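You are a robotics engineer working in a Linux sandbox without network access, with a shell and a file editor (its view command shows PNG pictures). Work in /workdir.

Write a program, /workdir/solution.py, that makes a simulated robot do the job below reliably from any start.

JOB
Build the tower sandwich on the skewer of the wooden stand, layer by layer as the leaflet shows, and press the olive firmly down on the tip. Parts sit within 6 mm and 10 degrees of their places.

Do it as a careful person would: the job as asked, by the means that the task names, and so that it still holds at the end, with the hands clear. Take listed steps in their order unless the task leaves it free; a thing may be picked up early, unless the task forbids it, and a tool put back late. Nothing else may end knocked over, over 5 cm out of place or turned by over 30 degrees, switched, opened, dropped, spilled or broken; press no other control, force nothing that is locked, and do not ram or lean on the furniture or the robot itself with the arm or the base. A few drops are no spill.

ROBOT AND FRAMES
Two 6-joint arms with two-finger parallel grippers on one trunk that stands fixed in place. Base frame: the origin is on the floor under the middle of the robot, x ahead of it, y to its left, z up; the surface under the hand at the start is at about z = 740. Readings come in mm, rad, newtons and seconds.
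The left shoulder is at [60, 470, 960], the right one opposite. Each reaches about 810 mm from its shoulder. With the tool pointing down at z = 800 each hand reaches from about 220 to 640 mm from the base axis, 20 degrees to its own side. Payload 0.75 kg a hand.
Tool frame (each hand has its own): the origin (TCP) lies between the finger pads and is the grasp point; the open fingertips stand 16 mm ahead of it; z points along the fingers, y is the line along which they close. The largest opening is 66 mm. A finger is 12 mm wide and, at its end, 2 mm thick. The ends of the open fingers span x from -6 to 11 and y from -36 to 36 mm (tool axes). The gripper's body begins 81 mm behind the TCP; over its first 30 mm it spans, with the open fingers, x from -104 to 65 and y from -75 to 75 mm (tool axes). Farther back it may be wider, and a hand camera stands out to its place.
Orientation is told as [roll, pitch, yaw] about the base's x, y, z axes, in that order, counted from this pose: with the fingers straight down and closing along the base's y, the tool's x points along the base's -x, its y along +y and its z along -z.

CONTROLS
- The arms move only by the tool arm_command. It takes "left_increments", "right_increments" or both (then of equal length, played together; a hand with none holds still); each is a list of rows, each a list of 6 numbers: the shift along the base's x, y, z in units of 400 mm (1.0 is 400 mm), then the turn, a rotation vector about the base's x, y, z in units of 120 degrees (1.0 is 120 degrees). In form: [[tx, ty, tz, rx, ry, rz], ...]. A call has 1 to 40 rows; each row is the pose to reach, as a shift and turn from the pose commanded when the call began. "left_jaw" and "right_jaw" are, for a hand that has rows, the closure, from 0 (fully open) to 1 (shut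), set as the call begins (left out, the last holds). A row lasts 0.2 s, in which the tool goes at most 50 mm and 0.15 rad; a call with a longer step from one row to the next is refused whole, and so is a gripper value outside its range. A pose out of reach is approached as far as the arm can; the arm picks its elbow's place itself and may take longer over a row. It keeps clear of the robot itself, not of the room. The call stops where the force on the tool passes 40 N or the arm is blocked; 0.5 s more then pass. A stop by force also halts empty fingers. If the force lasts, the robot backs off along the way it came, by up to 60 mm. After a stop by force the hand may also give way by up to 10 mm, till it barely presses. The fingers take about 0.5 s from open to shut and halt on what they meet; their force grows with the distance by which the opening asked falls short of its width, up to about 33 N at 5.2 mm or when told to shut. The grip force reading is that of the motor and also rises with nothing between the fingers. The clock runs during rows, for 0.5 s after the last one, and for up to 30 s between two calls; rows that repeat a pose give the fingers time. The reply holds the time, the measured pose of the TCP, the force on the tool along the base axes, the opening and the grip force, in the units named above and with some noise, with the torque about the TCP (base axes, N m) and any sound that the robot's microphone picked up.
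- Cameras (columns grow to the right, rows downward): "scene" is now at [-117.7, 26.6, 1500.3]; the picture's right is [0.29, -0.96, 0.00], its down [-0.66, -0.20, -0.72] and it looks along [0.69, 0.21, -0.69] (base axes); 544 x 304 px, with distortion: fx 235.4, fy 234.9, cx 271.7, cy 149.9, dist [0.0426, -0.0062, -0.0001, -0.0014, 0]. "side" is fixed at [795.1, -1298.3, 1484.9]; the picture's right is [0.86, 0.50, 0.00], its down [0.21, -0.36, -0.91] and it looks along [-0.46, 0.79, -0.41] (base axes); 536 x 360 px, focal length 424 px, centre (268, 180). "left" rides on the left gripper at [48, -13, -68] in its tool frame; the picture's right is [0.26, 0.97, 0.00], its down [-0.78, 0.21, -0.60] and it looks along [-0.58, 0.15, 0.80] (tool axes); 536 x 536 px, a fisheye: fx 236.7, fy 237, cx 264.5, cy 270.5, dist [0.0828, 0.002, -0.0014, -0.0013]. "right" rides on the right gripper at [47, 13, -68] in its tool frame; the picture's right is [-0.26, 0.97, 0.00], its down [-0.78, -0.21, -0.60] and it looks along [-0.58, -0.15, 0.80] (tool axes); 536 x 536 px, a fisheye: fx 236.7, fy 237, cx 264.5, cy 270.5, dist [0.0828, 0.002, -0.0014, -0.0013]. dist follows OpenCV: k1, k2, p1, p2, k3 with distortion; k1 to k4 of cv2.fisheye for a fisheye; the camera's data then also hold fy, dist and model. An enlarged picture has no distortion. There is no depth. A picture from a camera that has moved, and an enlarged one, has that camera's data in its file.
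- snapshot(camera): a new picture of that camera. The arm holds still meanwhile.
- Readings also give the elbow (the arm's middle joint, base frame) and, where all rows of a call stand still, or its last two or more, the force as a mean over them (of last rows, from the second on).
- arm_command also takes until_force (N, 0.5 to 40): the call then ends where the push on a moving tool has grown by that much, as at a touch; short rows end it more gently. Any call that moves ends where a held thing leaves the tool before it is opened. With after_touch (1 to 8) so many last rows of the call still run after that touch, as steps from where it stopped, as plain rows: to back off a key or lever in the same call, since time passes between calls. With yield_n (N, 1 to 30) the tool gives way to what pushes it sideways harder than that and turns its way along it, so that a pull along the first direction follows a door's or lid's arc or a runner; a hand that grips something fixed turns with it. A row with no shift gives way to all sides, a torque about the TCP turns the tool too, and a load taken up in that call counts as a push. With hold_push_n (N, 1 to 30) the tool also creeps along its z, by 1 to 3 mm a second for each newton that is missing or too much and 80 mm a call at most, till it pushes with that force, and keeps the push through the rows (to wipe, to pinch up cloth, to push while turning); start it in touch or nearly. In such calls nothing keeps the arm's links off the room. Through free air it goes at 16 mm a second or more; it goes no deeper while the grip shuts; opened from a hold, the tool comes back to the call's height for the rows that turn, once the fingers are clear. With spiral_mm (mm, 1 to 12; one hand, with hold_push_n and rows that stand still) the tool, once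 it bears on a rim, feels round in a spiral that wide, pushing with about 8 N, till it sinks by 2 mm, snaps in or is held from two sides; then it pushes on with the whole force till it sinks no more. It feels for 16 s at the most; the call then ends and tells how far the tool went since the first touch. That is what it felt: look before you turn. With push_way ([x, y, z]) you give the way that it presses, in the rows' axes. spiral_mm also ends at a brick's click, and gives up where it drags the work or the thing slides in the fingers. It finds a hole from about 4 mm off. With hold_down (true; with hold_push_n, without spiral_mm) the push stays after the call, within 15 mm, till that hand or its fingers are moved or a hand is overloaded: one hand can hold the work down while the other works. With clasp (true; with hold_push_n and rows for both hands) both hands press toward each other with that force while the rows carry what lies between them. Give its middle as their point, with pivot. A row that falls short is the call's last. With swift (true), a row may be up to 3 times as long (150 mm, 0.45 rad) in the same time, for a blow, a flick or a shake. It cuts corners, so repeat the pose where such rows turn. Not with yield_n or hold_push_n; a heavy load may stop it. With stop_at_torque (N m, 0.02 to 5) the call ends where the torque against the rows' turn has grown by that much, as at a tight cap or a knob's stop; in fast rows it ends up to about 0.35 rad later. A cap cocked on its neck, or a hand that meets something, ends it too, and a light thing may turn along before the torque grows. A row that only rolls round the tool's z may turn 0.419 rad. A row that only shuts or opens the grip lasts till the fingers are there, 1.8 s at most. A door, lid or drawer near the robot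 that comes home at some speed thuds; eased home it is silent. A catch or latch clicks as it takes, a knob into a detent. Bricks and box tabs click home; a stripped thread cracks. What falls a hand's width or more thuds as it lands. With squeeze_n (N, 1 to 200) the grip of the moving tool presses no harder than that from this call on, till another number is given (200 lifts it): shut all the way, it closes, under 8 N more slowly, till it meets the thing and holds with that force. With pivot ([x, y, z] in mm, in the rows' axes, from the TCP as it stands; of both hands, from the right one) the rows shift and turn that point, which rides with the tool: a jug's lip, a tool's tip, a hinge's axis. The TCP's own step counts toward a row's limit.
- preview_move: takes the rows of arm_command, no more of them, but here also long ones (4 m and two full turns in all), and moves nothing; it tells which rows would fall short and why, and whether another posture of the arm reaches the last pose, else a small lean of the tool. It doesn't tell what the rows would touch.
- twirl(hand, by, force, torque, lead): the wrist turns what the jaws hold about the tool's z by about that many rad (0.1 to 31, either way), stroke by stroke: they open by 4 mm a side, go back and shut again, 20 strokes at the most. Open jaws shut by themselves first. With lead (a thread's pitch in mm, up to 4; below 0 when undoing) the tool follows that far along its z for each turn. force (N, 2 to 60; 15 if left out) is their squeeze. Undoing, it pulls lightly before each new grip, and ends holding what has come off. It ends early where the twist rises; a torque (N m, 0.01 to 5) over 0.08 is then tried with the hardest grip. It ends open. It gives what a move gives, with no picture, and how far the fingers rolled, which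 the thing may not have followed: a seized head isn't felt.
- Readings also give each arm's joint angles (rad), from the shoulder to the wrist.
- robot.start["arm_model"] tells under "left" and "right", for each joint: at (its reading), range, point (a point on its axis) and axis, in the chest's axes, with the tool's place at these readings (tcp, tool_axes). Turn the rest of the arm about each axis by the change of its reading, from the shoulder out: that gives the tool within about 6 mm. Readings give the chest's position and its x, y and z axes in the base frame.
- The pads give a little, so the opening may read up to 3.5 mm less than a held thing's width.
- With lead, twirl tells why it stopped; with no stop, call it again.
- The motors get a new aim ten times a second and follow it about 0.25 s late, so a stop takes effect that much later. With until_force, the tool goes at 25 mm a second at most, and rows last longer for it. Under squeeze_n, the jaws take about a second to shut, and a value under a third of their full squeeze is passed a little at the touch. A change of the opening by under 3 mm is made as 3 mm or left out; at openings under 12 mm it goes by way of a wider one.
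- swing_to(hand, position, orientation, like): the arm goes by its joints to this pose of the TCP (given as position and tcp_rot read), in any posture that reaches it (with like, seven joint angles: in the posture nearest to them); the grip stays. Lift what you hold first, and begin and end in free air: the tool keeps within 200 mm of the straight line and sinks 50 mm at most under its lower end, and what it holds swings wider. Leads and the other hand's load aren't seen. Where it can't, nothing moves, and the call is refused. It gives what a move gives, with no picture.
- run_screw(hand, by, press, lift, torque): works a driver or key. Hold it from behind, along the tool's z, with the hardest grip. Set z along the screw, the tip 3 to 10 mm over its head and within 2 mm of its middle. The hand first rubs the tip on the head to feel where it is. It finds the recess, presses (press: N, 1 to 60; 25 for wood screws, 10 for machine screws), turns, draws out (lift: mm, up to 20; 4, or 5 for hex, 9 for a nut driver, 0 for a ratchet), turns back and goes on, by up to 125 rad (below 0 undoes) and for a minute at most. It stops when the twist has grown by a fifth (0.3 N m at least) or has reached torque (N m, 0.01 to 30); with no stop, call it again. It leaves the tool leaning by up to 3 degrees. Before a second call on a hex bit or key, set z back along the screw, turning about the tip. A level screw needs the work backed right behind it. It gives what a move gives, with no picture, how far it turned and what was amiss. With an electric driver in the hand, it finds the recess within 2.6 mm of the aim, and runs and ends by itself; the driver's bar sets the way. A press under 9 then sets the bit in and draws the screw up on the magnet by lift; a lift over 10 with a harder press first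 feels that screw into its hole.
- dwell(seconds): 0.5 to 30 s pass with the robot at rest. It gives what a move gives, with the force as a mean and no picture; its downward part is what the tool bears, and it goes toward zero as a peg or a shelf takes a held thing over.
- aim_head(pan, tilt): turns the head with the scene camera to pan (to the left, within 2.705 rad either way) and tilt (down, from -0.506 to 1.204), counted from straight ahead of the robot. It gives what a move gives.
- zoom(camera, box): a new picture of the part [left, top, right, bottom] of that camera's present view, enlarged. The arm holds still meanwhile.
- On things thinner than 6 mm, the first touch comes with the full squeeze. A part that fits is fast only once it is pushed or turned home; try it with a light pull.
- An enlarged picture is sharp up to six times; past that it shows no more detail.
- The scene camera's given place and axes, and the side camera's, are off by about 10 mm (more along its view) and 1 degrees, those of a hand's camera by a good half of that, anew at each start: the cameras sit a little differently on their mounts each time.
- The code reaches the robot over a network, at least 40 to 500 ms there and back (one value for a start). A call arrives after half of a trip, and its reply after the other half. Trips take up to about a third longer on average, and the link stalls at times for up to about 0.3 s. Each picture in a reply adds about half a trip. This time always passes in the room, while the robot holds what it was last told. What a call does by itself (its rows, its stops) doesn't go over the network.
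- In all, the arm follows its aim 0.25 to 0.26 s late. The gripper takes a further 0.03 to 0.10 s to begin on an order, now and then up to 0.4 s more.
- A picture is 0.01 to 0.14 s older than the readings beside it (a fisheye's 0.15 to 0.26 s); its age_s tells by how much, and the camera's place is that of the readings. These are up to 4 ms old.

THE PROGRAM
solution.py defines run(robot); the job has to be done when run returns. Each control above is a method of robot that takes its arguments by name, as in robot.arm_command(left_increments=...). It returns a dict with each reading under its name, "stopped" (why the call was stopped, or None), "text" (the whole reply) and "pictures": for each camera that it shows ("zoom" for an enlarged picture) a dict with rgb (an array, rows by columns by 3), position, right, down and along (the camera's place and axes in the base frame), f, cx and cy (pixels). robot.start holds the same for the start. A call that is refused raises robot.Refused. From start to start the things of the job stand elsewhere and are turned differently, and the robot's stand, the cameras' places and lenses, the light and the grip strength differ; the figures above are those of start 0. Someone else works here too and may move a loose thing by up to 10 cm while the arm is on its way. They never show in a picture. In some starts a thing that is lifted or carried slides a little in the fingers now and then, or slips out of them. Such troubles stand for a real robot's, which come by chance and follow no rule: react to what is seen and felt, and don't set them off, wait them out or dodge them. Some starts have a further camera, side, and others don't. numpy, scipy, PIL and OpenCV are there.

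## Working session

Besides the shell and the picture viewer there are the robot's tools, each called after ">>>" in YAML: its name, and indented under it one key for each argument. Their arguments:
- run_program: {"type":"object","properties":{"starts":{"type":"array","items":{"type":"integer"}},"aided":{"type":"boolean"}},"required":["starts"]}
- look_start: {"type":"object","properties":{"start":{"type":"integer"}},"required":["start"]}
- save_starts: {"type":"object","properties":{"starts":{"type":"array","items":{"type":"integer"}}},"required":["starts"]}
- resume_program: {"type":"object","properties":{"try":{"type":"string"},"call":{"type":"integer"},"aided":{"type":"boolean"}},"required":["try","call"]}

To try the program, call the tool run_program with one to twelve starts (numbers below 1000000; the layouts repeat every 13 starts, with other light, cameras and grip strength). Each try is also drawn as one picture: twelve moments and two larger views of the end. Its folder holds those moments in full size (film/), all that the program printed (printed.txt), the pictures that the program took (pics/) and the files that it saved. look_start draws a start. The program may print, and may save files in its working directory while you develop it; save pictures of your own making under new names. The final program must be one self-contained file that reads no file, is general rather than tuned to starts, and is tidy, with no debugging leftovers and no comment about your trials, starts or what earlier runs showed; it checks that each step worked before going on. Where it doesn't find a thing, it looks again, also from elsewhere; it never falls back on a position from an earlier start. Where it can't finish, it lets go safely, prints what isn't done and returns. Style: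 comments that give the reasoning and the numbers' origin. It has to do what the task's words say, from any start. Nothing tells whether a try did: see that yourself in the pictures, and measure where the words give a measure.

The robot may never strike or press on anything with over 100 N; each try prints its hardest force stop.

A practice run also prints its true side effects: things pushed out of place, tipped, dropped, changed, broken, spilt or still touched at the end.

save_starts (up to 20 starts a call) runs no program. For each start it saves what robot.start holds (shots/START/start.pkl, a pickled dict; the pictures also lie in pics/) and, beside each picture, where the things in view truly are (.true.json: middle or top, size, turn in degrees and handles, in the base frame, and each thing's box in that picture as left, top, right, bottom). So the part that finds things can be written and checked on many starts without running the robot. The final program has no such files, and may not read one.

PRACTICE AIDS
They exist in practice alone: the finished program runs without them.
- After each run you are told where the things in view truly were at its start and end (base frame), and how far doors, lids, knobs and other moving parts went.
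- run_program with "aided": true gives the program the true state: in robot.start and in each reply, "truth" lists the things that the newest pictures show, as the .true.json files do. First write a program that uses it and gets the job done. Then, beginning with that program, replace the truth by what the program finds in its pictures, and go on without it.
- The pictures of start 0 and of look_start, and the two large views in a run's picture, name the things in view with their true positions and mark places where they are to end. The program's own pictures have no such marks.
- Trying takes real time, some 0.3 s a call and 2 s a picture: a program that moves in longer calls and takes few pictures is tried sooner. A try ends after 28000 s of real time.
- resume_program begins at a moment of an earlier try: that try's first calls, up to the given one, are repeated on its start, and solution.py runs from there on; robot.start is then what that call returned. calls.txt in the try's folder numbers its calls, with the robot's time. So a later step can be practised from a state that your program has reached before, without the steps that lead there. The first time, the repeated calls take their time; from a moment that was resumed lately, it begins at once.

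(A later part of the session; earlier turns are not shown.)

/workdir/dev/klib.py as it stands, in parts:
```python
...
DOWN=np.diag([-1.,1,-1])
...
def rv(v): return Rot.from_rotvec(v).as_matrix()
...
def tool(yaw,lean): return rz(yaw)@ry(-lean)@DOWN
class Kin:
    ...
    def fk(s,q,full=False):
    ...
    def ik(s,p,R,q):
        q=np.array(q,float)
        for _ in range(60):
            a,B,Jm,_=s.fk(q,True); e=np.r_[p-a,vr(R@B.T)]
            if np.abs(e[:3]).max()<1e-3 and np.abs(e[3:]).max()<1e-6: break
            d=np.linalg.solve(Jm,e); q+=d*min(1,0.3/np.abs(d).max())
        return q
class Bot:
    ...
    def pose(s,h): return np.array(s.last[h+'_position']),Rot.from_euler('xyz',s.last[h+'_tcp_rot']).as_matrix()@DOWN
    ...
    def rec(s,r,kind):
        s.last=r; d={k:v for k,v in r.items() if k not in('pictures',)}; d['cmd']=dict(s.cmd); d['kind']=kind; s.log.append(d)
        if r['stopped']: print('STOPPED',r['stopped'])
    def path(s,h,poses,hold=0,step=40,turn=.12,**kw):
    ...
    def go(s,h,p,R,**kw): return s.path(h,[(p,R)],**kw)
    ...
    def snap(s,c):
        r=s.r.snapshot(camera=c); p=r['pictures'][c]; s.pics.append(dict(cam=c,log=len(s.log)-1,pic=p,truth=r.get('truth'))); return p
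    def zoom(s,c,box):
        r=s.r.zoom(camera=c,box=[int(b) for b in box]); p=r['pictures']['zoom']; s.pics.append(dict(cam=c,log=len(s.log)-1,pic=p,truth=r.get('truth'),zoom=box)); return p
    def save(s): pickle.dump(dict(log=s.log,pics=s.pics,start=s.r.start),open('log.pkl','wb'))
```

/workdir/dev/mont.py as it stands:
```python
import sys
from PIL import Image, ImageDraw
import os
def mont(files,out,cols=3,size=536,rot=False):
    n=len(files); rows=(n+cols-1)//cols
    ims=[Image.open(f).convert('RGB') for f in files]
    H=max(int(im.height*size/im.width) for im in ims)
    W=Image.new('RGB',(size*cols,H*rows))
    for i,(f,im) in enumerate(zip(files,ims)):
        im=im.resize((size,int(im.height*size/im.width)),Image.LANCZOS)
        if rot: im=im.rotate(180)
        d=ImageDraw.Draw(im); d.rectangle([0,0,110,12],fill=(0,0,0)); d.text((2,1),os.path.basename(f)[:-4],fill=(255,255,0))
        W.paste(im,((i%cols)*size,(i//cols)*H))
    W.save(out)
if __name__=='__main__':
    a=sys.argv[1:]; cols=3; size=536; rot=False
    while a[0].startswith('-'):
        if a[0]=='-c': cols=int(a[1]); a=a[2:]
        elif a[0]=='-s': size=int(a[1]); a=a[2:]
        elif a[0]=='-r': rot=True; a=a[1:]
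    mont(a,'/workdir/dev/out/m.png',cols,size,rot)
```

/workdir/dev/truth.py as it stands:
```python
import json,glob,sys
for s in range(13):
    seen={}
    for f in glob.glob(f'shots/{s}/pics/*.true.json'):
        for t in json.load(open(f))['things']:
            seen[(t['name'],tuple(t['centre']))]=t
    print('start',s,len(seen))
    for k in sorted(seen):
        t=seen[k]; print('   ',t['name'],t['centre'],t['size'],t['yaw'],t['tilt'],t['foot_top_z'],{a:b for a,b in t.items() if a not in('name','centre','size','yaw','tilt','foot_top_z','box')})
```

View /workdir/dev/out/m.png

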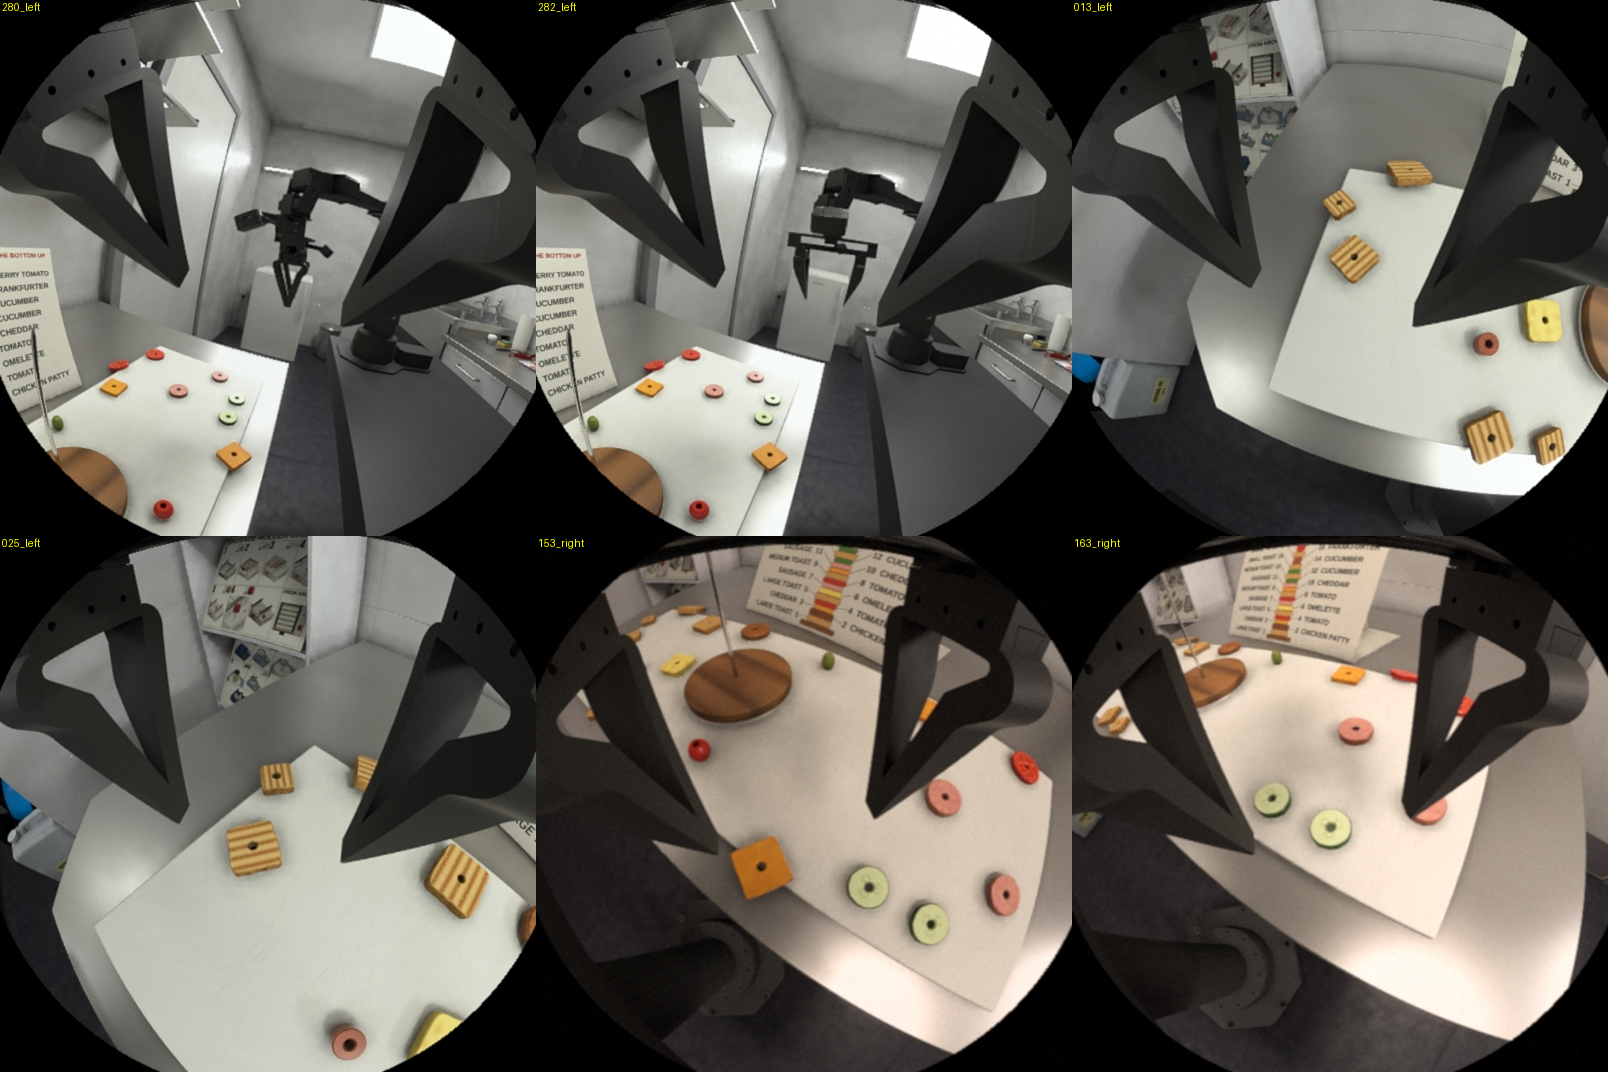

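```bash
cd /workdir; cat > dev/cam.py <<'E'
import numpy as np, cv2
class Cam:
    def __init__(s,p):
        s.rgb=p['rgb']; s.pos=np.array(p['position'],float)
        u,_,v=np.linalg.svd(np.array([p['right'],p['down'],p['along']],float).T); s.R=u@v
        s.f=np.array([p['f'],p.get('fy',p['f'])]); s.c=np.array([p['cx'],p['cy']]); s.model=p.get('model'); s.k=np.array(p.get('dist',[0]*5),float)
    def pix(s,X):
        X=np.atleast_2d(X)
        if s.model=='fisheye':
            r=np.hypot(X[:,0],X[:,1])+1e-9; t=np.arctan2(r,X[:,2]); t2=t*t;k=s.k
            return X[:,:2]*(t*(1+t2*(k[0]+t2*(k[1]+t2*(k[2]+t2*k[3]))))/r)[:,None]*s.f+s.c
        x=X[:,:2]/X[:,2:]
        if s.model=='radial':
            k=s.k;r2=(x**2).sum(1);g=1+r2*(k[0]+r2*(k[1]+r2*k[4]));a,b=x.T
            x=np.c_[a*g+2*k[2]*a*b+k[3]*(r2+2*a*a),b*g+k[2]*(r2+2*b*b)+2*k[3]*a*b]
        return x*s.f+s.c
    def dirs(s,uv):
        x=(np.atleast_2d(uv)-s.c)/s.f
        if s.model=='fisheye':
            d=np.hypot(*x.T)+1e-9;t=d.copy();k=s.k
            for _ in range(12): t2=t*t; t=d/(1+t2*(k[0]+t2*(k[1]+t2*(k[2]+t2*k[3]))))
            return np.c_[x*(np.sin(t)/d)[:,None],np.cos(t)]
        if s.model=='radial':
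            x=cv2.undistortPoints(x.reshape(-1,1,2),np.eye(3),s.k).reshape(-1,2)
        v=np.c_[x,np.ones(len(x))]; return v/np.linalg.norm(v,axis=1)[:,None]
E
cat > dev/pnp.py <<'E'
import sys,pickle; sys.path.insert(0,'/workdir/dev')
from klib import *; from cam import *
from scipy.optimize import least_squares
from scipy import ndimage as ndi
np.set_printoptions(precision=1,suppress=True,linewidth=200)
def holes(rgb):
    im=cv2.GaussianBlur(rgb.astype(np.float32),(0,0),.6); L=im.mean(2)
    w=np.median(im[L>np.percentile(L,88)],0); n=im/w
    c=n.max(2)-n.min(2); m=(c>.13)&(c/(n.max(2)+.02)>.16)
    lab,N=ndi.label(ndi.binary_fill_holes(m)); out=[]
    for i,sl in enumerate(ndi.find_objects(lab)):
        M=lab[sl]==i+1; A=M.sum()
        if A<120 or A>9000: continue
        cy,cx=ndi.center_of_mass(M); v=n[sl].max(2); yy,xx=np.indices(M.shape)
        inner=ndi.distance_transform_edt(np.pad(M,1))[1:-1,1:-1]; I=inner>.35*inner.max()
        top=np.median(v[I]); lo=v[I].min()
        if lo>.6*top: continue
        W=np.clip((top*.8-v)/(top*.8-(.35*top+.65*lo)),0,1)*I
        l2,_=ndi.label(W>0); W=W*(l2==l2.ravel()[np.argmin(np.where(I,v,9))])
        out.append([(W*xx).sum()/W.sum()+sl[1].start,(W*yy).sum()/W.sum()+sl[0].start])
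    return np.array(out).reshape(-1,2)
def matches(d):
    T=[t for t in d['start']['truth'] if 'stand' not in t['name']]
    X=np.array([np.r_[t['centre'][:2],t['foot_top_z'][1]] for t in T if t['tilt']==0])
    for P in d['pics']:
        c=Cam(P['pic']); uv=holes(c.rgb)
        if len(uv)<3: yield P,c,None,None; continue
        D=c.dirs(uv)@c.R.T; V=X-c.pos; V/=np.linalg.norm(V,axis=1)[:,None]; best=(0,)
        for a in D:
            for v in V:
                if a@v<np.cos(.2): continue
                D2=D@rv(np.cross(a,v)).T; ang=np.arccos(np.clip(D2@V.T,-1,1)); sc=np.clip(1-ang.min(1)/.07,0,1).sum()
                if sc>best[0]: best=(sc,ang.argmin(1),ang.min(1)<.06)
        if best[0]==0: yield P,c,None,None; continue
        yield P,c,uv[best[2]],X[best[1][best[2]]]
if __name__=='__main__':
    d=pickle.load(open(sys.argv[1]+'/log.pkl','rb')); out=[]
    for P,c,uv,X in matches(d):
        if uv is None or len(uv)<3: continue
        h=P['cam']; L=d['log'][P['log']]; q=np.array(L[h+'_joint angles'])[J]
        tcp=np.array(L[h+'_position']); Rt=Rot.from_euler('xyz',L[h+'_tcp_rot']).as_matrix()@DOWN
        out.append(dict(h=h,q=q,c=c,uv=uv,X=X,tcp=tcp,Rt=Rt,cmd=L['cmd'][h],F=L[h+'_force'],M=L[h+'_moment']))
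        if len(uv)<5: continue
        f=lambda x:(c.pix((X-c.pos-x[:3])@rv(x[3:]/1000)@c.R)-uv).ravel()
        r=least_squares(f,np.zeros(6),loss='soft_l1',f_scale=.7)
        print(h[0],len(uv),'rms %.2f'%np.sqrt((r.fun**2).mean()),'dpos',r.x[:3],'rot',np.degrees(r.x[3:]/1000),'tool rot',Rt.T@np.degrees(r.x[3:]/1000),'q',q)
    for o in out: o['c'].rgb=None
    pickle.dump((out,{k:v for k,v in d['start'].items() if k!='pictures'}),open(sys.argv[1]+'/m.pkl','wb'))
E
python3 dev/pnp.py runs/004_start0 | sed 's/  */ /g'
```

```text
l 9 rms 3.70 dpos [-2.1 1.1 -2. ] rot [ 1.2 -1.3 -0.2] tool rot [-1.7 0.3 0.1] q [ 0.4 0.3 1.6 -0. 1.3 -0.6]
l 5 rms 0.23 dpos [ 2.2 -4.9 -2. ] rot [ 3.7 -1.1 0.8] tool rot [-2.2 -3.2 -0.5] q [ 0.1 -0.3 2. -0.1 1.3 0.9]
l 8 rms 0.77 dpos [-1.9 -0.1 -6. ] rot [ 1.6 -1.4 0.5] tool rot [-2.1 -0.7 0.1] q [ 0.2 -0.3 2. 0.1 1.2 -0.2]
l 7 rms 4.79 dpos [6.7 0.3 2.7] rot [ 2.3 1.1 -1.8] tool rot [-1.8 1.8 1.8] q [ 0.1 -0.1 2.3 0. 0.9 -0.3]
l 8 rms 0.73 dpos [-4.7 0.6 -1.7] rot [ 1.1 -1.2 0.3] tool rot [-1.5 0.7 -0.4] q [ 0.3 0.5 1.3 -0. 1.4 -1. ]
l 5 rms 0.11 dpos [ 2. -5. -3.3] rot [ 1.6 -2.2 -0.9] tool rot [-1.1 -2.3 1.3] q [ 0.6 0. 2.1 -0.4 0.7 0.9]
l 5 rms 0.59 dpos [-7.5 0.9 -6. ] rot [ 1.1 -1.9 0.6] tool rot [-1.7 -1.5 -0.3] q [ 0. 0.1 1.6 0.1 1.3 -0.3]
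l 7 rms 1.11 dpos [-3.4 -1.7 -3.4] rot [ 1.4 -1.6 -0.2] tool rot [-2.2 -0. 0.2] q [ 0.4 0.3 1.8 0. 1.1 -0.4]
l 5 rms 0.93 dpos [7.7 1.4 5. ] rot [ 1.8 2.5 -2. ] tool rot [1.6 2.9 1.7] q [ 0.2 -0.1 2.3 0.2 0.9 -1. ]
l 6 rms 0.69 dpos [-6.9 2.2 -3.9] rot [ 1.2 -2.6 1.3] tool rot [-1.5 -2.3 -1.5] q [0.2 0.7 0.8 0. 1.9 0. ]
l 5 rms 0.04 dpos [-1.9 -5. -3.2] rot [ 2.2 -1.3 0.7] tool rot [-2.6 -0.1 -0.5] q [ 0.2 0.4 1.3 0. 1.4 -0.3]
l 5 rms 0.10 dpos [ 2.9 -4.6 -5.4] rot [ 3.3 -1.6 0.2] tool rot [-2. -3.1 -0.3] q [0.4 0.4 1.5 0. 1.3 0.9]
l 5 rms 2.82 dpos [33.1 -0.1 -1. ] rot [1.8 6.8 0.6] tool rot [-4. 5.5 -1.8] q [0.1 0.7 1. 0.1 1.7 0.5]
l 8 rms 4.88 dpos [10.9 8.4 2.1] rot [ 0. 1.7 -0.6] tool rot [1.4 0.9 0.7] q [ 0.3 0.3 1.6 -0. 1.3 -0.7]
l 7 rms 0.10 dpos [-2.4 -3.9 -4.1] rot [ 2. -1.4 0.4] tool rot [-2.5 0.2 0.1] q [ 0.3 -0.1 1.9 0.1 1.2 -0.4]
l 7 rms 0.12 dpos [-3.3 -3.6 -4.2] rot [ 1.9 -1.5 0.4] tool rot [-2.5 0.1 0.1] q [ 0.3 -0.1 1.9 0.1 1.2 -0.4]
l 7 rms 0.12 dpos [-2.8 -3.9 -4. ] rot [ 2. -1.5 0.4] tool rot [-2.5 0.2 0.1] q [ 0.3 -0.1 1.8 0.1 1.2 -0.4]
l 7 rms 0.10 dpos [-2.4 -4.1 -3.8] rot [ 2.1 -1.4 0.3] tool rot [-2.5 0.3 0.2] q [ 0.3 -0.1 1.8 0.1 1.2 -0.4]
l 7 rms 0.13 dpos [-2.8 -3.5 -4.1] rot [ 2. -1.5 0.3] tool rot [-2.5 0.2 0.1] q [ 0.3 -0.1 1.9 0.1 1.2 -0.4]
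l 7 rms 0.11 dpos [-2.8 -3.7 -4.1] rot [ 2. -1.4 0.3] tool rot [-2.4 0.2 0.1] q [ 0.3 -0.1 1.9 0.1 1.2 -0.4]
l 7 rms 0.11 dpos [-2.2 -3.6 -4.1] rot [ 2. -1.4 0.3] tool rot [-2.4 0.2 0.1] q [ 0.3 -0.1 1.9 0.1 1.2 -0.4]
l 7 rms 0.11 dpos [-2.2 -3.7 -3.8] rot [ 2. -1.3 0.3] tool rot [-2.4 0.3 0.1] q [ 0.3 -0.1 1.9 0.1 1.2 -0.4]
l 7 rms 0.09 dpos [-2.6 -3.7 -4.1] rot [ 2. -1.4 0.3] tool rot [-2.5 0.2 0.1] q [ 0.3 -0.1 1.9 0.1 1.2 -0.4]
l 7 rms 0.12 dpos [-2.3 -3.5 -4.1] rot [ 2. -1.4 0.3] tool rot [-2.4 0.2 0.2] q [ 0.3 -0.1 1.9 0.1 1.2 -0.4]
l 7 rms 0.15 dpos [-2.4 -3.7 -4.2] rot [ 2. -1.3 0.2] tool rot [-2.3 0.2 0.3] q [ 0.3 -0.1 1.9 0.1 1.1 -0.4]
l 7 rms 0.12 dpos [-2.7 -3.6 -4. ] rot [ 2. -1.4 0.2] tool rot [-2.4 0.2 0.2] q [ 0.3 -0.1 1.9 0.1 1.1 -0.4]
l 7 rms 0.10 dpos [-2.4 -3.7 -4.1] rot [ 2. -1.4 0.3] tool rot [-2.5 0.2 0.2] q [ 0.3 -0.1 1.9 0.1 1.2 -0.4]
r 6 rms 0.11 dpos [ 0.3 -7.7 0.9] rot [ 1.6 2.5 -1.6] tool rot [-2.3 1.1 2.3] q [ 0.2 0.3 1.8 0.1 0.8 -0.5]
r 5 rms 0.11 dpos [ 6.7 -11.9 6.9] rot [-0.4 3.1 -1.4] tool rot [-2.4 2.3 1. ] q [ 0.9 0.7 1.2 0. 1.5 -0. ]
r 5 rms 0.51 dpos [-1.2 -3.5 7.2] rot [ 0.5 3. -1.2] tool rot [0.8 2.9 1.3] q [0.4 0.6 1.2 0.1 1.4 0.8]
r 5 rms 4.87 dpos [ 2.9 -4.1 12.7] rot [-2.2 3.1 -1.8] tool rot [-0.8 3.7 1.8] q [ 0.6 0.2 1.9 0. 1. -0.2]
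r 5 rms 1.83 dpos [ -3.6 -10.3 -4.5] rot [ 2.2 0. -1.3] tool rot [-0.7 -1.9 1.6] q [ 0.4 0.2 2.1 0.3 0.6 -0.8]
r 6 rms 0.12 dpos [ 1.4 -8.1 5.2] rot [ 1.2 2.7 -1.4] tool rot [-2.7 1.4 1.1] q [ 0.3 0.5 1.3 -0. 1.5 -0.3]
r 5 rms 0.03 dpos [ 2.1 -10.6 -1.4] rot [-0.7 2.4 -2.9] tool rot [2.5 2.2 1.9] q [ 0.9 0.5 1.4 -0.5 1.1 1.4]
r 6 rms 0.18 dpos [ 4.7 -9.3 0.8] rot [ 0.8 2.9 -1.7] tool rot [-2.8 -0.3 2. ] q [ 0.6 0.1 1.9 0.1 1.1 -0.8]
r 6 rms 0.09 dpos [ 2.7 -6.8 7.2] rot [ 0.8 2.8 -1.3] tool rot [-2.5 1.9 0.6] q [ 0.4 0.4 1.3 -0. 1.7 -0.2]
r 5 rms 0.08 dpos [ 2.1 -11.2 3. ] rot [ 0.5 3. -1.4] tool rot [-2. 2. 1.7] q [ 0.7 0.2 1.6 0. 1.2 -0. ]
r 5 rms 0.08 dpos [ 0.5 -8.1 3.7] rot [ 0. 3.1 -1.3] tool rot [-0.3 3. 1.3] q [ 0.7 0.3 1.4 -0. 1.3 0.5]
r 6 rms 0.03 dpos [-1.6 -3.5 3.9] rot [ 0.5 3.1 -1.1] tool rot [1.3 3. 1. ] q [ 0.5 0. 1.6 -0.1 1.5 1. ]
r 6 rms 1.44 dpos [ -9.6 -10. 2.2] rot [ 0.9 -0.5 -1.7] tool rot [-1.3 -0.4 1.5] q [0.7 0.4 1.7 0.2 1.2 0.7]
r 5 rms 0.05 dpos [ 0.2 -10.7 5. ] rot [ 0.4 2.9 -1. ] tool rot [-1. 2.7 0.9] q [0.7 0.3 1.3 0. 1.5 0.5]
r 6 rms 1.90 dpos [ -9.5 -12.2 -2.7] rot [ 0.5 -0.5 -2.5] tool rot [ 0.1 -0.6 2.5] q [ 0.8 0.3 1.8 -0.1 0.9 0.6]
r 5 rms 0.07 dpos [ 3.8 -11.3 7.3] rot [-0.3 3.1 -0.8] tool rot [-1.1 2.9 0.6] q [0.8 0.6 1. 0. 1.6 0.4]
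r 7 rms 0.14 dpos [ 4. -9.9 7.2] rot [ 0.7 3.1 -0.9] tool rot [-2.2 2.3 0.2] q [0.5 0.6 1. 0. 1.8 0. ]
r 6 rms 0.05 dpos [ 1.1 -10.6 1.7] rot [-0.1 2.8 -2. ] tool rot [-0.4 2.7 2.2] q [ 0.7 0.4 1.7 -0.1 0.9 0.4]
r 6 rms 0.09 dpos [ 11.5 -10.4 2.7] rot [-0.3 3.3 -0.5] tool rot [-3.4 -0.3 0.1] q [ 0.8 0.8 0.5 -0.1 1.9 -1. ]
r 6 rms 0.08 dpos [ 2.4 -6.8 7.7] rot [ 0.4 3.2 -0.8] tool rot [-0.7 3.2 0.6] q [0.5 0.5 1.1 0.1 1.7 0.5]
r 5 rms 0.06 dpos [ 3.4 -11.1 2.5] rot [ 0.1 3.1 -1.3] tool rot [-1.9 2.3 1.6] q [0.7 0.2 1.5 0. 1.2 0. ]
r 5 rms 0.06 dpos [ 4.3 -10.7 2.6] rot [ 0.1 3.3 -1.3] tool rot [-2. 2.5 1.6] q [0.7 0.2 1.5 0. 1.2 0. ]
r 5 rms 0.11 dpos [ 3.4 -10.1 2.6] rot [-0.1 3.2 -1.3] tool rot [-1.7 2.5 1.6] q [0.7 0.2 1.5 0. 1.2 0. ]
r 6 rms 0.11 dpos [ 2.4 -11.1 2.3] rot [ 0.1 3. -1.2] tool rot [-1.8 2.2 1.5] q [0.7 0.2 1.5 0. 1.2 0. ]
r 5 rms 0.05 dpos [ 2.1 -11.2 2.2] rot [ 0.2 2.9 -1.3] tool rot [-1.8 2.1 1.6] q [0.7 0.2 1.5 0. 1.2 0. ]
r 5 rms 0.08 dpos [ 2.3 -11. 2.3] rot [ 0.1 3. -1.3] tool rot [-1.8 2.2 1.6] q [0.7 0.2 1.5 0. 1.2 0. ]
r 5 rms 0.06 dpos [ 2.3 -11.9 2.1] rot [ 0.2 3. -1.2] tool rot [-1.9 2.1 1.5] q [ 0.7 0.2 1.5 -0. 1.2 0. ]
r 6 rms 0.09 dpos [ 3.1 -10.5 2.4] rot [-0. 3.1 -1.2] tool rot [-1.8 2.4 1.6] q [ 0.7 0.2 1.5 -0. 1.2 0. ]
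r 5 rms 0.07 dpos [ 2.1 -9.5 2.4] rot [-0.2 2.9 -1.2] tool rot [-1.5 2.3 1.5] q [ 0.7 0.2 1.5 -0. 1.2 0. ]
r 5 rms 0.09 dpos [ 4.3 -9.7 3. ] rot [-0.1 3.4 -1.4] tool rot [-1.8 2.6 1.7] q [ 0.7 0.2 1.5 -0. 1.2 0. ]
r 5 rms 0.11 dpos [ 2.6 -12.1 2.3] rot [ 0.3 3. -1.4] tool rot [-1.9 2.1 1.7] q [ 0.7 0.2 1.6 -0. 1.2 0. ]
r 5 rms 0.15 dpos [ 2.9 -11.4 2.3] rot [ 0.2 3.1 -1.3] tool rot [-1.9 2.3 1.6] q [0.7 0.2 1.6 0. 1.2 0. ]
r 5 rms 0.06 dpos [ 2.9 -11.3 2.7] rot [ 0.2 3.2 -1.3] tool rot [-1.9 2.3 1.7] q [0.7 0.2 1.5 0. 1.2 0. ]
```

```bash
cd /workdir; cat > dev/fitm.py <<'E'
import sys,pickle; sys.path.insert(0,'/workdir/dev')
from klib import *; from cam import *
from scipy.optimize import least_squares
np.set_printoptions(precision=2,suppress=True,linewidth=200)
out,start=pickle.load(open(sys.argv[1]+'/m.pkl','rb'))
for h in('left','right'):
    k=Kin(start,h); O=[o for o in out if o['h']==h]
    allX=np.unique(np.vstack([o['X'] for o in O]),axis=0)
    for o in O:
        o['q2']=k.ik(o['tcp'],o['Rt'],o['q']); o['qc']=k.ik(*o['cmd'],o['q'])
        o['mp']=o['Rt'].T@(o['c'].pos-o['tcp']); o['mR']=o['Rt'].T@o['c'].R
        p,R,Jm,P=k.fk(o['q2'],True); A=Jm[3:].T
        # gravity lever of wrist and hand about each joint
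        pts=[(P[1]+P[2])/2,(P[2]+P[4])/2,P[4]+(p-P[4])*.4]; ms=[.8,.7,.9]; g=np.zeros(6)
        for j in range(6):
            for i,(x,m) in enumerate(zip(pts,ms)):
                if (i==0 and j<=1) or (i==1 and j<=2) or i==2: g[j]+=A[j]@np.cross((x-P[j])/1000,[0,0,-9.81*m])
        o['g']=g; o['ix']=[np.where((allX==x).all(1))[0][0] for x in o['X']]
    print(h,'mount sd',np.std([o['mp'] for o in O],0),np.mean([o['mp'] for o in O],0),'q-q2',np.abs([o['q']-o['q2'] for o in O]).max(0)*1000)
    mp=np.mean([o['mp'] for o in O],0); mR=Rot.from_matrix([o['mR'] for o in O]).mean().as_matrix()
    def res(x,use):
        x=x*use; r=[]
        for o in O:
            q=o['q2']+(x[:6]+x[12:18]*o['g']+x[18:24]*np.tanh((o['qc']-o['q2'])*300)+x[30:36]*(o['q2']-k.at))/1000
            p,R=k.fk(q); p=p+x[24:27]; Rb=rv(x[27:30]/1000); p=Rb@(p-k.pt[1])+k.pt[1]; R=Rb@R
            cp=p+R@(mp+x[6:9]); cR=R@rv(x[9:12]/1000)@mR
            X=o['X']+x[36:].reshape(-1,3)[o['ix']]
            r.append((o['c'].pix((X-cp)@cR)-o['uv']).ravel())
        return np.concatenate(r)
    N=36+allX.size
    sd=np.r_[[40]*6,[6]*3,[15]*3,[20]*6,[5]*6,[5]*3,[15]*3,[20]*6,[.3]*allX.size]
    for name,idx in [('offs+mount',range(12)),('+grav',range(18)),('+backlash',range(24)),('grav+base',list(range(18))+list(range(24,30))),('grav+scale',list(range(18))+list(range(30,36))),('all',range(36))]:
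        use=np.zeros(N); use[list(idx)]=1; use[36:]=1
        r=least_squares(lambda x:np.r_[res(x,use)/.2,x/sd],np.zeros(N),loss='cauchy',f_scale=3,x_scale=sd)
        e=np.abs(res(r.x,use)); print(name,'med %.3f p80 %.3f'%(np.median(e),np.percentile(e,80)))
        x=r.x*use; print('   off',x[:6],'mount',x[6:9],x[9:12],'grav',x[12:18]); 
        if name not in('offs+mount','+grav'): print('   bl',x[18:24],'base',x[24:30],'sc',x[30:36])
E
time python3 dev/fitm.py runs/004_start0 | sed 's/  */ /g'
```

```text
left mount sd [0.27 0.34 0.21] [ 46.93 -12.56 -68.85] q-q2 [1.23 2.56 4.11 1.67 2.32 2.13]
offs+mount med 0.144 p80 0.356
 off [ 15.98 -10.41 10.58 -50.95 -0.48 30.42] mount [ 0.65 -3.97 4.41] [ 1.45 -17.52 -2.97] grav [ 0. 0. 0. -0. 0. -0.]
+grav med 0.142 p80 0.324
 off [ 15.62 -9.16 15.79 -51.44 1.89 30.47] mount [ 0.68 -4.07 4.73] [ 1.56 -17.1 -2.93] grav [-0. -0.11 -2.51 3.97 6.77 -0.21]
+backlash med 0.136 p80 0.308
 off [ 16.1 -7.45 14.23 -51.33 2.73 30.48] mount [ 0.52 -4.04 4.56] [ 1.66 -17.02 -2.96] grav [-0. -0.16 -2.45 4.45 5.96 -0.16]
 bl [-0.61 -0.04 0.15 0.07 0.33 -0.16] base [-0. 0. -0. -0. 0. 0.] sc [0. 0. 0. 0. 0. 0.]
grav+base med 0.131 p80 0.276
 off [ 14.66 5.89 8.71 -51.66 2.33 30.68] mount [ 0.76 -3.98 5.11] [ 1.52 -18.29 -3.02] grav [ 0. -0.18 -1.07 6.07 4.44 -0.26]
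 bl [ 0. 0. 0. 0. -0. -0.] base [ 1.17 1.23 -1.91 -12.13 -11.71 -2.03] sc [-0. -0. 0. 0. -0. 0.]
grav+scale med 0.137 p80 0.308
 off [ 12.72 -1.1 1.69 -52.03 3.02 31.81] mount [ 0.87 -3.86 3.39] [ 2.02 -18.42 -3.21] grav [ 0. 0.36 -1.07 11.42 -2.9 -0.46]
 bl [-0. 0. 0. -0. -0. -0.] base [ 0. -0. 0. -0. 0. 0.] sc [-7.01 -5.87 0.21 6.36 -1.5 0.93]
all med 0.126 p80 0.287
 off [ 14. 7.58 8.64 -51.48 2.67 31.25] mount [ 0.77 -3.85 4.75] [ 1.95 -19.01 -3.13] grav [ 0. -0.12 -1.41 6.18 3.62 -0.07]
 bl [-0.12 0.01 0.11 0.45 0.15 -0.27] base [ 0.84 1.31 -2.22 -12.17 -12.05 -1.95] sc [-1.66 -2.13 -0.83 -0.4 -0.07 0.32]
right mount sd [0.29 0.19 0.16] [ 47.74 12.78 -68.27] q-q2 [1.3 2.25 3.85 1.98 2.67 2.77]
offs+mount med 0.150 p80 0.292
 off [-14.31 -5.19 2.77 37.94 43.45 2. ] mount [ 4.85 -4.21 -0.05] [ 2.74 -4.45 1.89] grav [ 0. -0. -0. -0. -0. 0.]
+grav med 0.160 p80 0.288
 off [-14.67 -2.14 2.21 38. 44.11 2.1 ] mount [ 4.84 -4.21 -0.48] [ 2.81 -4.27 1.83] grav [-0. -0.19 -0.38 -1.95 -0.85 -0.35]
+backlash med 0.149 p80 0.286
 off [-14.62 -3.18 2.77 38.01 43.22 2.17] mount [ 4.88 -4.23 -0.35] [ 2.8 -4.57 1.86] grav [ 0. -0.08 -0.45 -1.94 -0.43 -0.21]
 bl [-0.15 -0.07 0.12 0.02 -0.64 -0.08] base [ 0. 0. -0. 0. -0. 0.] sc [-0. -0. -0. 0. -0. -0.]
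grav+base med 0.155 p80 0.291
 off [-11.3 -5.97 3.87 38.14 44.52 2.04] mount [ 4.9 -4.22 -0.61] [ 2.72 -4.6 1.89] grav [ 0. 0.09 -0.39 -2.13 -1.86 -0.16]
 bl [ 0. 0. -0. 0. 0. 0.] base [ 9.09 0.65 1.87 -5.39 2.97 -1.56] sc [ 0. 0. 0. 0. -0. 0.]
grav+scale med 0.156 p80 0.278
 off [-22.74 -20.59 -10.46 38.3 48.63 2.46] mount [ 4.99 -4.18 -1.56] [ 2.88 -3.35 1.87] grav [ 0. 4.53 -1.83 1.3 3.18 0.08]
 bl [-0. 0. -0. -0. -0. -0.] base [ 0. 0. 0. 0. -0. -0.] sc [ -2.98 -19.81 12.12 7.6 8.88 0.34]
all med 0.132 p80 0.268
 off [-11.13 -19.6 13.33 38.41 46.03 2.38] mount [ 4.85 -4.14 -0.94] [ 3.08 -4.65 1.87] grav [-0. 3.09 -3.25 1.63 0.2 -0.06]
 bl [-0.12 0.03 0.27 -0.02 2.01 0.01] base [ 8.82 0.53 1.6 -4.54 0.22 -1.55] sc [ 0.42 -16.09 -0.39 3.47 1.3 0.33]
real	1m46.015s
user	2m16.565s
sys	0m0.212s
```

```bash
cd /workdir
cat > dev/col.py <<'E'
import sys,pickle,json,glob; sys.path.insert(0,'/workdir/dev')
from cam import *
from scipy import ndimage as ndi
import matplotlib; matplotlib.use('Agg'); import matplotlib.pyplot as plt
E
python3 dev/col.py 2>&1 | tail -1; python3 -c "import sklearn" 2>&1 | tail -1; python3 -c "import torch" 2>&1 | tail -1
```

```text
ModuleNotFoundError: No module named 'matplotlib'
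ModuleNotFoundError: No module named 'sklearn'
ModuleNotFoundError: No module named 'torch'
```

```bash
cd /workdir; cat > dev/e3.py <<'E'
def run(robot):
    b=Bot(robot)
    for h in('left','right'): b.cmd[h]=b.pose(h)
    for h in('left','right'): b.go(h,[b.cmd[h][0][0],b.cmd[h][0][1],1090],DOWN)
    b.go('left',[330,420,1100],tool(-.2,.2)); b.go('right',[330,-420,1100],tool(.2,.2))
    b.path('left',[([200,720,1100],tool(1.,.2))]); b.path('right',[([200,-720,1100],tool(-1.,.2))])
    b.rec(b.r.aim_head(pan=0.15,tilt=0.88),'head')
    p=b.snap('scene')
    from numpy import array
    def px(X):
        d=X-p['position']; z=d@p['along']; return p['cx']+p['f']*(d@p['right'])/z,p['cy']+p['f']*(d@p['down'])/z
    for x in(360,620):
        for y in(450,100,-250):
            u,v=px(array([x,y,755.])); w=p['f']*.25*(1.15 if x<400 else .9)
            b.zoom('scene',[u-w,v-w*.56,u+w,v+w*.56])
    b.save()
E
cat dev/klib.py dev/e3.py > solution.py
```

```text
(no output)
```

>>> run_program:
  starts: [5,10]

```text
start 5: the program ran to its end; ended at 14 s after 14 calls; force stops 0; side effects: none; picture: runs/005_start5/film.png
truly, at the start (base frame, mm): wooden skewer stand middle [434.0, 127.0, 874.0], turned 76.0 degrees; large toast square middle [699.0, 515.0, 746.0], turned -79.0 degrees; chicken patty middle [703.0, 405.0, 746.0], turned -83.0 degrees; cheddar square middle [420.0, -51.0, 756.0], turned 157.0 degrees; tomato round middle [601.0, -111.0, 756.0], turned -89.0 degrees; large toast square middle [484.0, 569.0, 758.0], turned -150.0 degrees; omelette square middle [479.0, 292.0, 757.0], turned 7.0 degrees; sausage round middle [457.0, -254.0, 757.0], turned -147.0 degrees; tomato round middle [497.0, -120.0, 756.0], turned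 133.0 degrees; medium toast square middle [388.0, 390.0, 758.0], turned -142.0 degrees; cheddar square middle [698.0, -204.0, 744.0], turned 18.0 degrees; sausage round middle [389.0, -258.0, 757.0], turned 11.0 degrees; cucumber round middle [318.0, -230.0, 756.0], turned 106.0 degrees; medium toast square middle [428.0, 470.0, 758.0], turned -106.0 degrees; cucumber round middle [315.0, -138.0, 756.0], turned 156.0 degrees; small toast square middle [314.0, 410.0, 758.0], turned -53.0 degrees
truly, at the end (base frame, mm): wooden skewer stand middle [434.0, 127.0, 874.0], turned 76.0 degrees; large toast square middle [699.0, 515.0, 746.0], turned -79.0 degrees; chicken patty middle [703.0, 405.0, 746.0], turned -83.0 degrees; cheddar square middle [420.0, -51.0, 756.0], turned 157.0 degrees; tomato round middle [601.0, -111.0, 756.0], turned -89.0 degrees; large toast square middle [484.0, 569.0, 758.0], turned -150.0 degrees; omelette square middle [479.0, 292.0, 757.0], turned 7.0 degrees; sausage round middle [457.0, -254.0, 757.0], turned -147.0 degrees; tomato round middle [497.0, -120.0, 756.0], turned 133.0 degrees; medium toast square middle [388.0, 390.0, 758.0], turned -142.0 degrees; cheddar square middle [698.0, -204.0, 744.0], turned 18.0 degrees; sausage round middle [389.0, -258.0, 757.0], turned 11.0 degrees; cucumber round middle [318.0, -230.0, 756.0], turned 106.0 degrees; medium toast square middle [428.0, 470.0, 758.0], turned -106.0 degrees; cucumber round middle [315.0, -138.0, 756.0], turned 156.0 degrees; small toast square middle [314.0, 410.0, 758.0], turned -53.0 degrees

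start 10: the program ran to its end; ended at 17 s after 14 calls; force stops 0; side effects: none; picture: runs/005_start10/film.png
truly, at the start (base frame, mm): wooden skewer stand middle [450.0, 190.0, 874.0], turned -90.0 degrees; large toast square middle [581.0, 437.0, 758.0], turned -18.0 degrees; chicken patty middle [544.0, 316.0, 758.0], turned 111.0 degrees; cheddar square middle [440.0, -224.0, 756.0], turned -8.0 degrees; tomato round middle [630.0, -88.0, 753.0], turned -75.0 degrees; large toast square middle [536.0, 575.0, 758.0], turned 160.0 degrees; omelette square middle [423.0, 328.0, 757.0], turned 85.0 degrees; sausage round middle [635.0, -171.0, 752.0], turned -97.0 degrees; tomato round middle [537.0, -111.0, 756.0], turned -111.0 degrees; medium toast square middle [301.0, 583.0, 758.0], turned -31.0 degrees; cheddar square middle [586.0, 16.0, 756.0], turned -169.0 degrees; sausage round middle [465.0, -60.0, 757.0], turned -86.0 degrees; cucumber round middle [321.0, -201.0, 756.0], turned 136.0 degrees; medium toast square middle [448.0, 574.0, 758.0], turned -10.0 degrees; cucumber round middle [438.0, -116.0, 756.0], turned -3.0 degrees; small toast square middle [294.0, 499.0, 756.0], turned -48.0 degrees
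truly, at the end (base frame, mm): wooden skewer stand middle [450.0, 190.0, 874.0], turned -90.0 degrees; large toast square middle [581.0, 437.0, 758.0], turned -18.0 degrees; chicken patty middle [544.0, 316.0, 758.0], turned 111.0 degrees; cheddar square middle [440.0, -224.0, 756.0], turned -8.0 degrees; tomato round middle [630.0, -88.0, 753.0], turned -75.0 degrees; large toast square middle [536.0, 575.0, 758.0], turned 160.0 degrees; omelette square middle [423.0, 328.0, 757.0], turned 85.0 degrees; sausage round middle [635.0, -171.0, 752.0], turned -97.0 degrees; tomato round middle [537.0, -111.0, 756.0], turned -111.0 degrees; medium toast square middle [301.0, 583.0, 758.0], turned -31.0 degrees; cheddar square middle [586.0, 16.0, 756.0], turned -169.0 degrees; sausage round middle [465.0, -60.0, 757.0], turned -86.0 degrees; cucumber round middle [321.0, -201.0, 756.0], turned 136.0 degrees; medium toast square middle [448.0, 574.0, 758.0], turned -10.0 degrees; cucumber round middle [438.0, -116.0, 756.0], turned -3.0 degrees; small toast square middle [294.0, 499.0, 756.0], turned -48.0 degrees
```

```bash
cd /workdir; python3 dev/mont.py -c 3 runs/005_start10/pics/01*_zoom.png runs/005_start10/pics/009_zoom.png runs/005_start5/pics/*_zoom.png; ls runs/005_start10/pics | tr '\n' ' '; cat runs/005_start10/pics/010_zoom.json
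```

```text
000_left.json 000_left.png 000_right.json 000_right.png 000_scene.json 000_scene.png 000_side.json 000_side.png 010_scene.json 010_scene.png 011_zoom.json 011_zoom.png 012_zoom.json 012_zoom.png 013_zoom.json 013_zoom.png 014_zoom.json 014_zoom.png 015_zoom.json 015_zoom.png 016_zoom.json 016_zoom.png Traceback (most recent call last):
  File "/workdir/dev/mont.py", line 21, in <module>
    mont(a,'/workdir/dev/out/m.png',cols,size,rot)
    ~~~~^^^^^^^^^^^^^^^^^^^^^^^^^^^^^^^^^^^^^^^^^^
  File "/workdir/dev/mont.py", line 6, in mont
    ims=[Image.open(f).convert('RGB') for f in files]
         ~~~~~~~~~~^^^
    fp = builtins.open(filename, "rb")
FileNotFoundError: [Errno 2] No such file or directory: 'runs/005_start10/pics/009_zoom.png'
cat: runs/005_start10/pics/010_zoom.json: No such file or directory
```

View /workdir/dev/out/m.png

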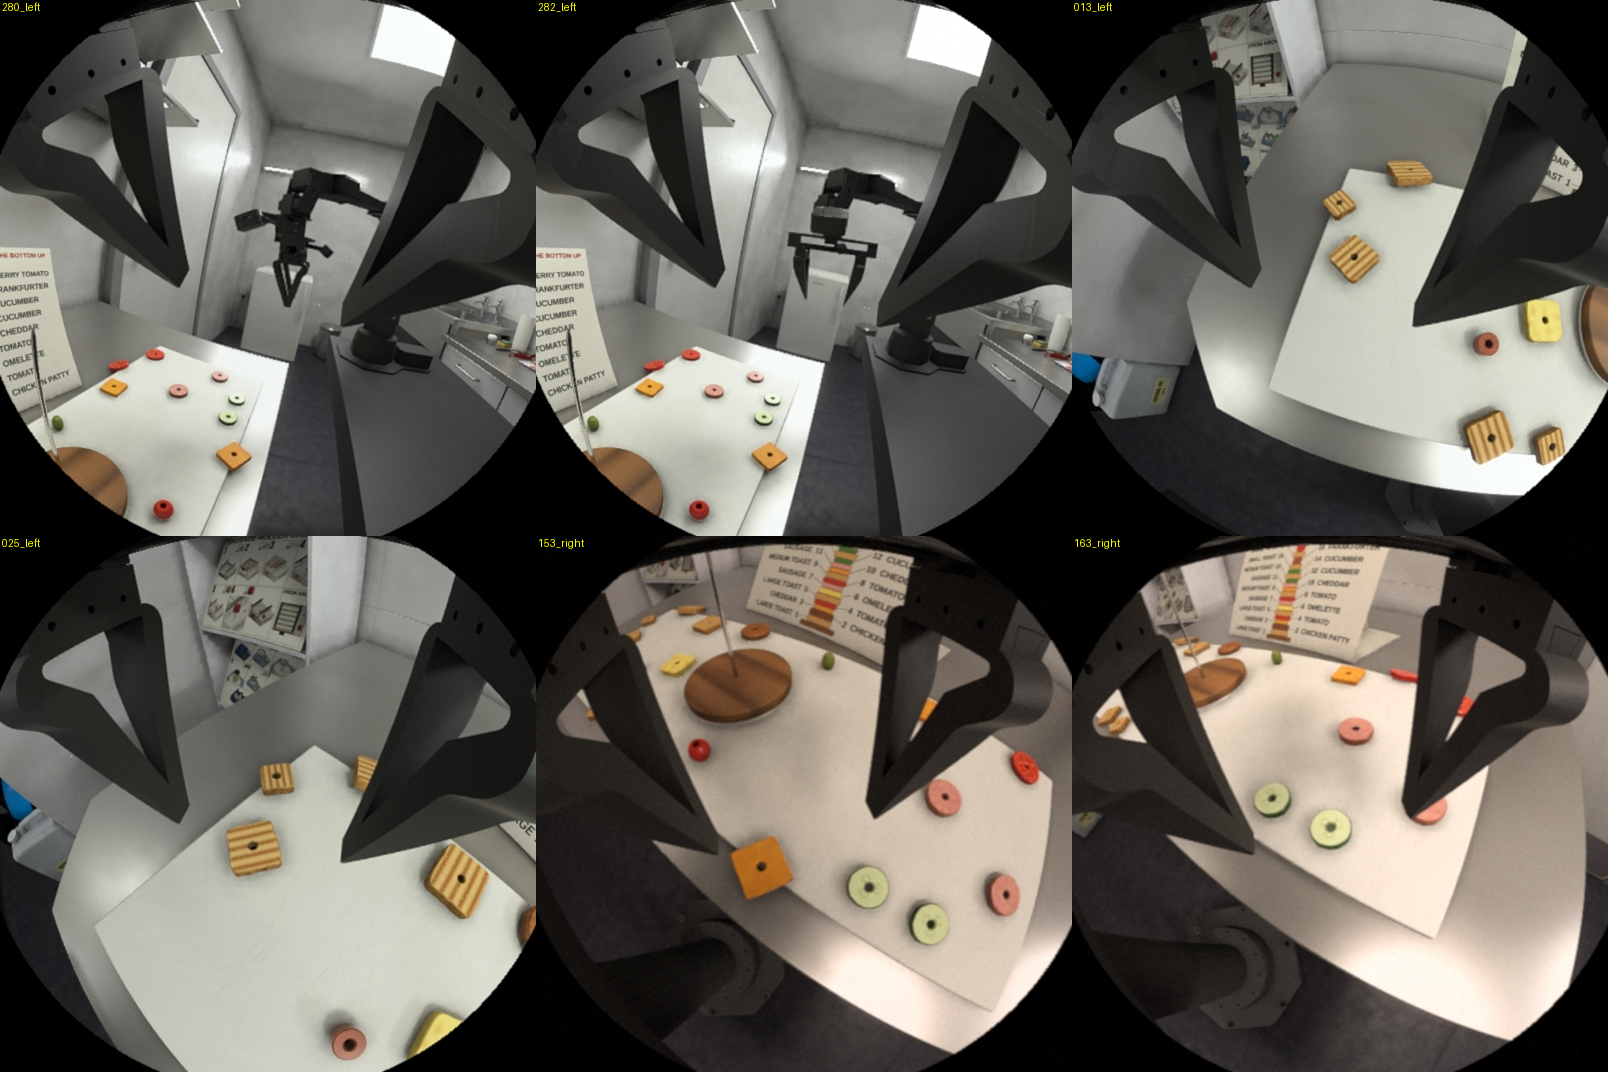

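```bash
cd /workdir; python3 dev/mont.py -c 3 runs/005_start10/pics/*_zoom.png runs/005_start5/pics/*_zoom.png; cat runs/005_start10/pics/011_zoom.json
```

```text
{"position": [-121.7, 13.0, 1490.0], "right": [0.1504, -0.9886, 0.0], "down": [-0.7617, -0.1159, -0.6375], "along": [0.6303, 0.0959, -0.7704], "f": 962.3, "cx": 646.5, "cy": 102.0, "age_s": 0.042}
```

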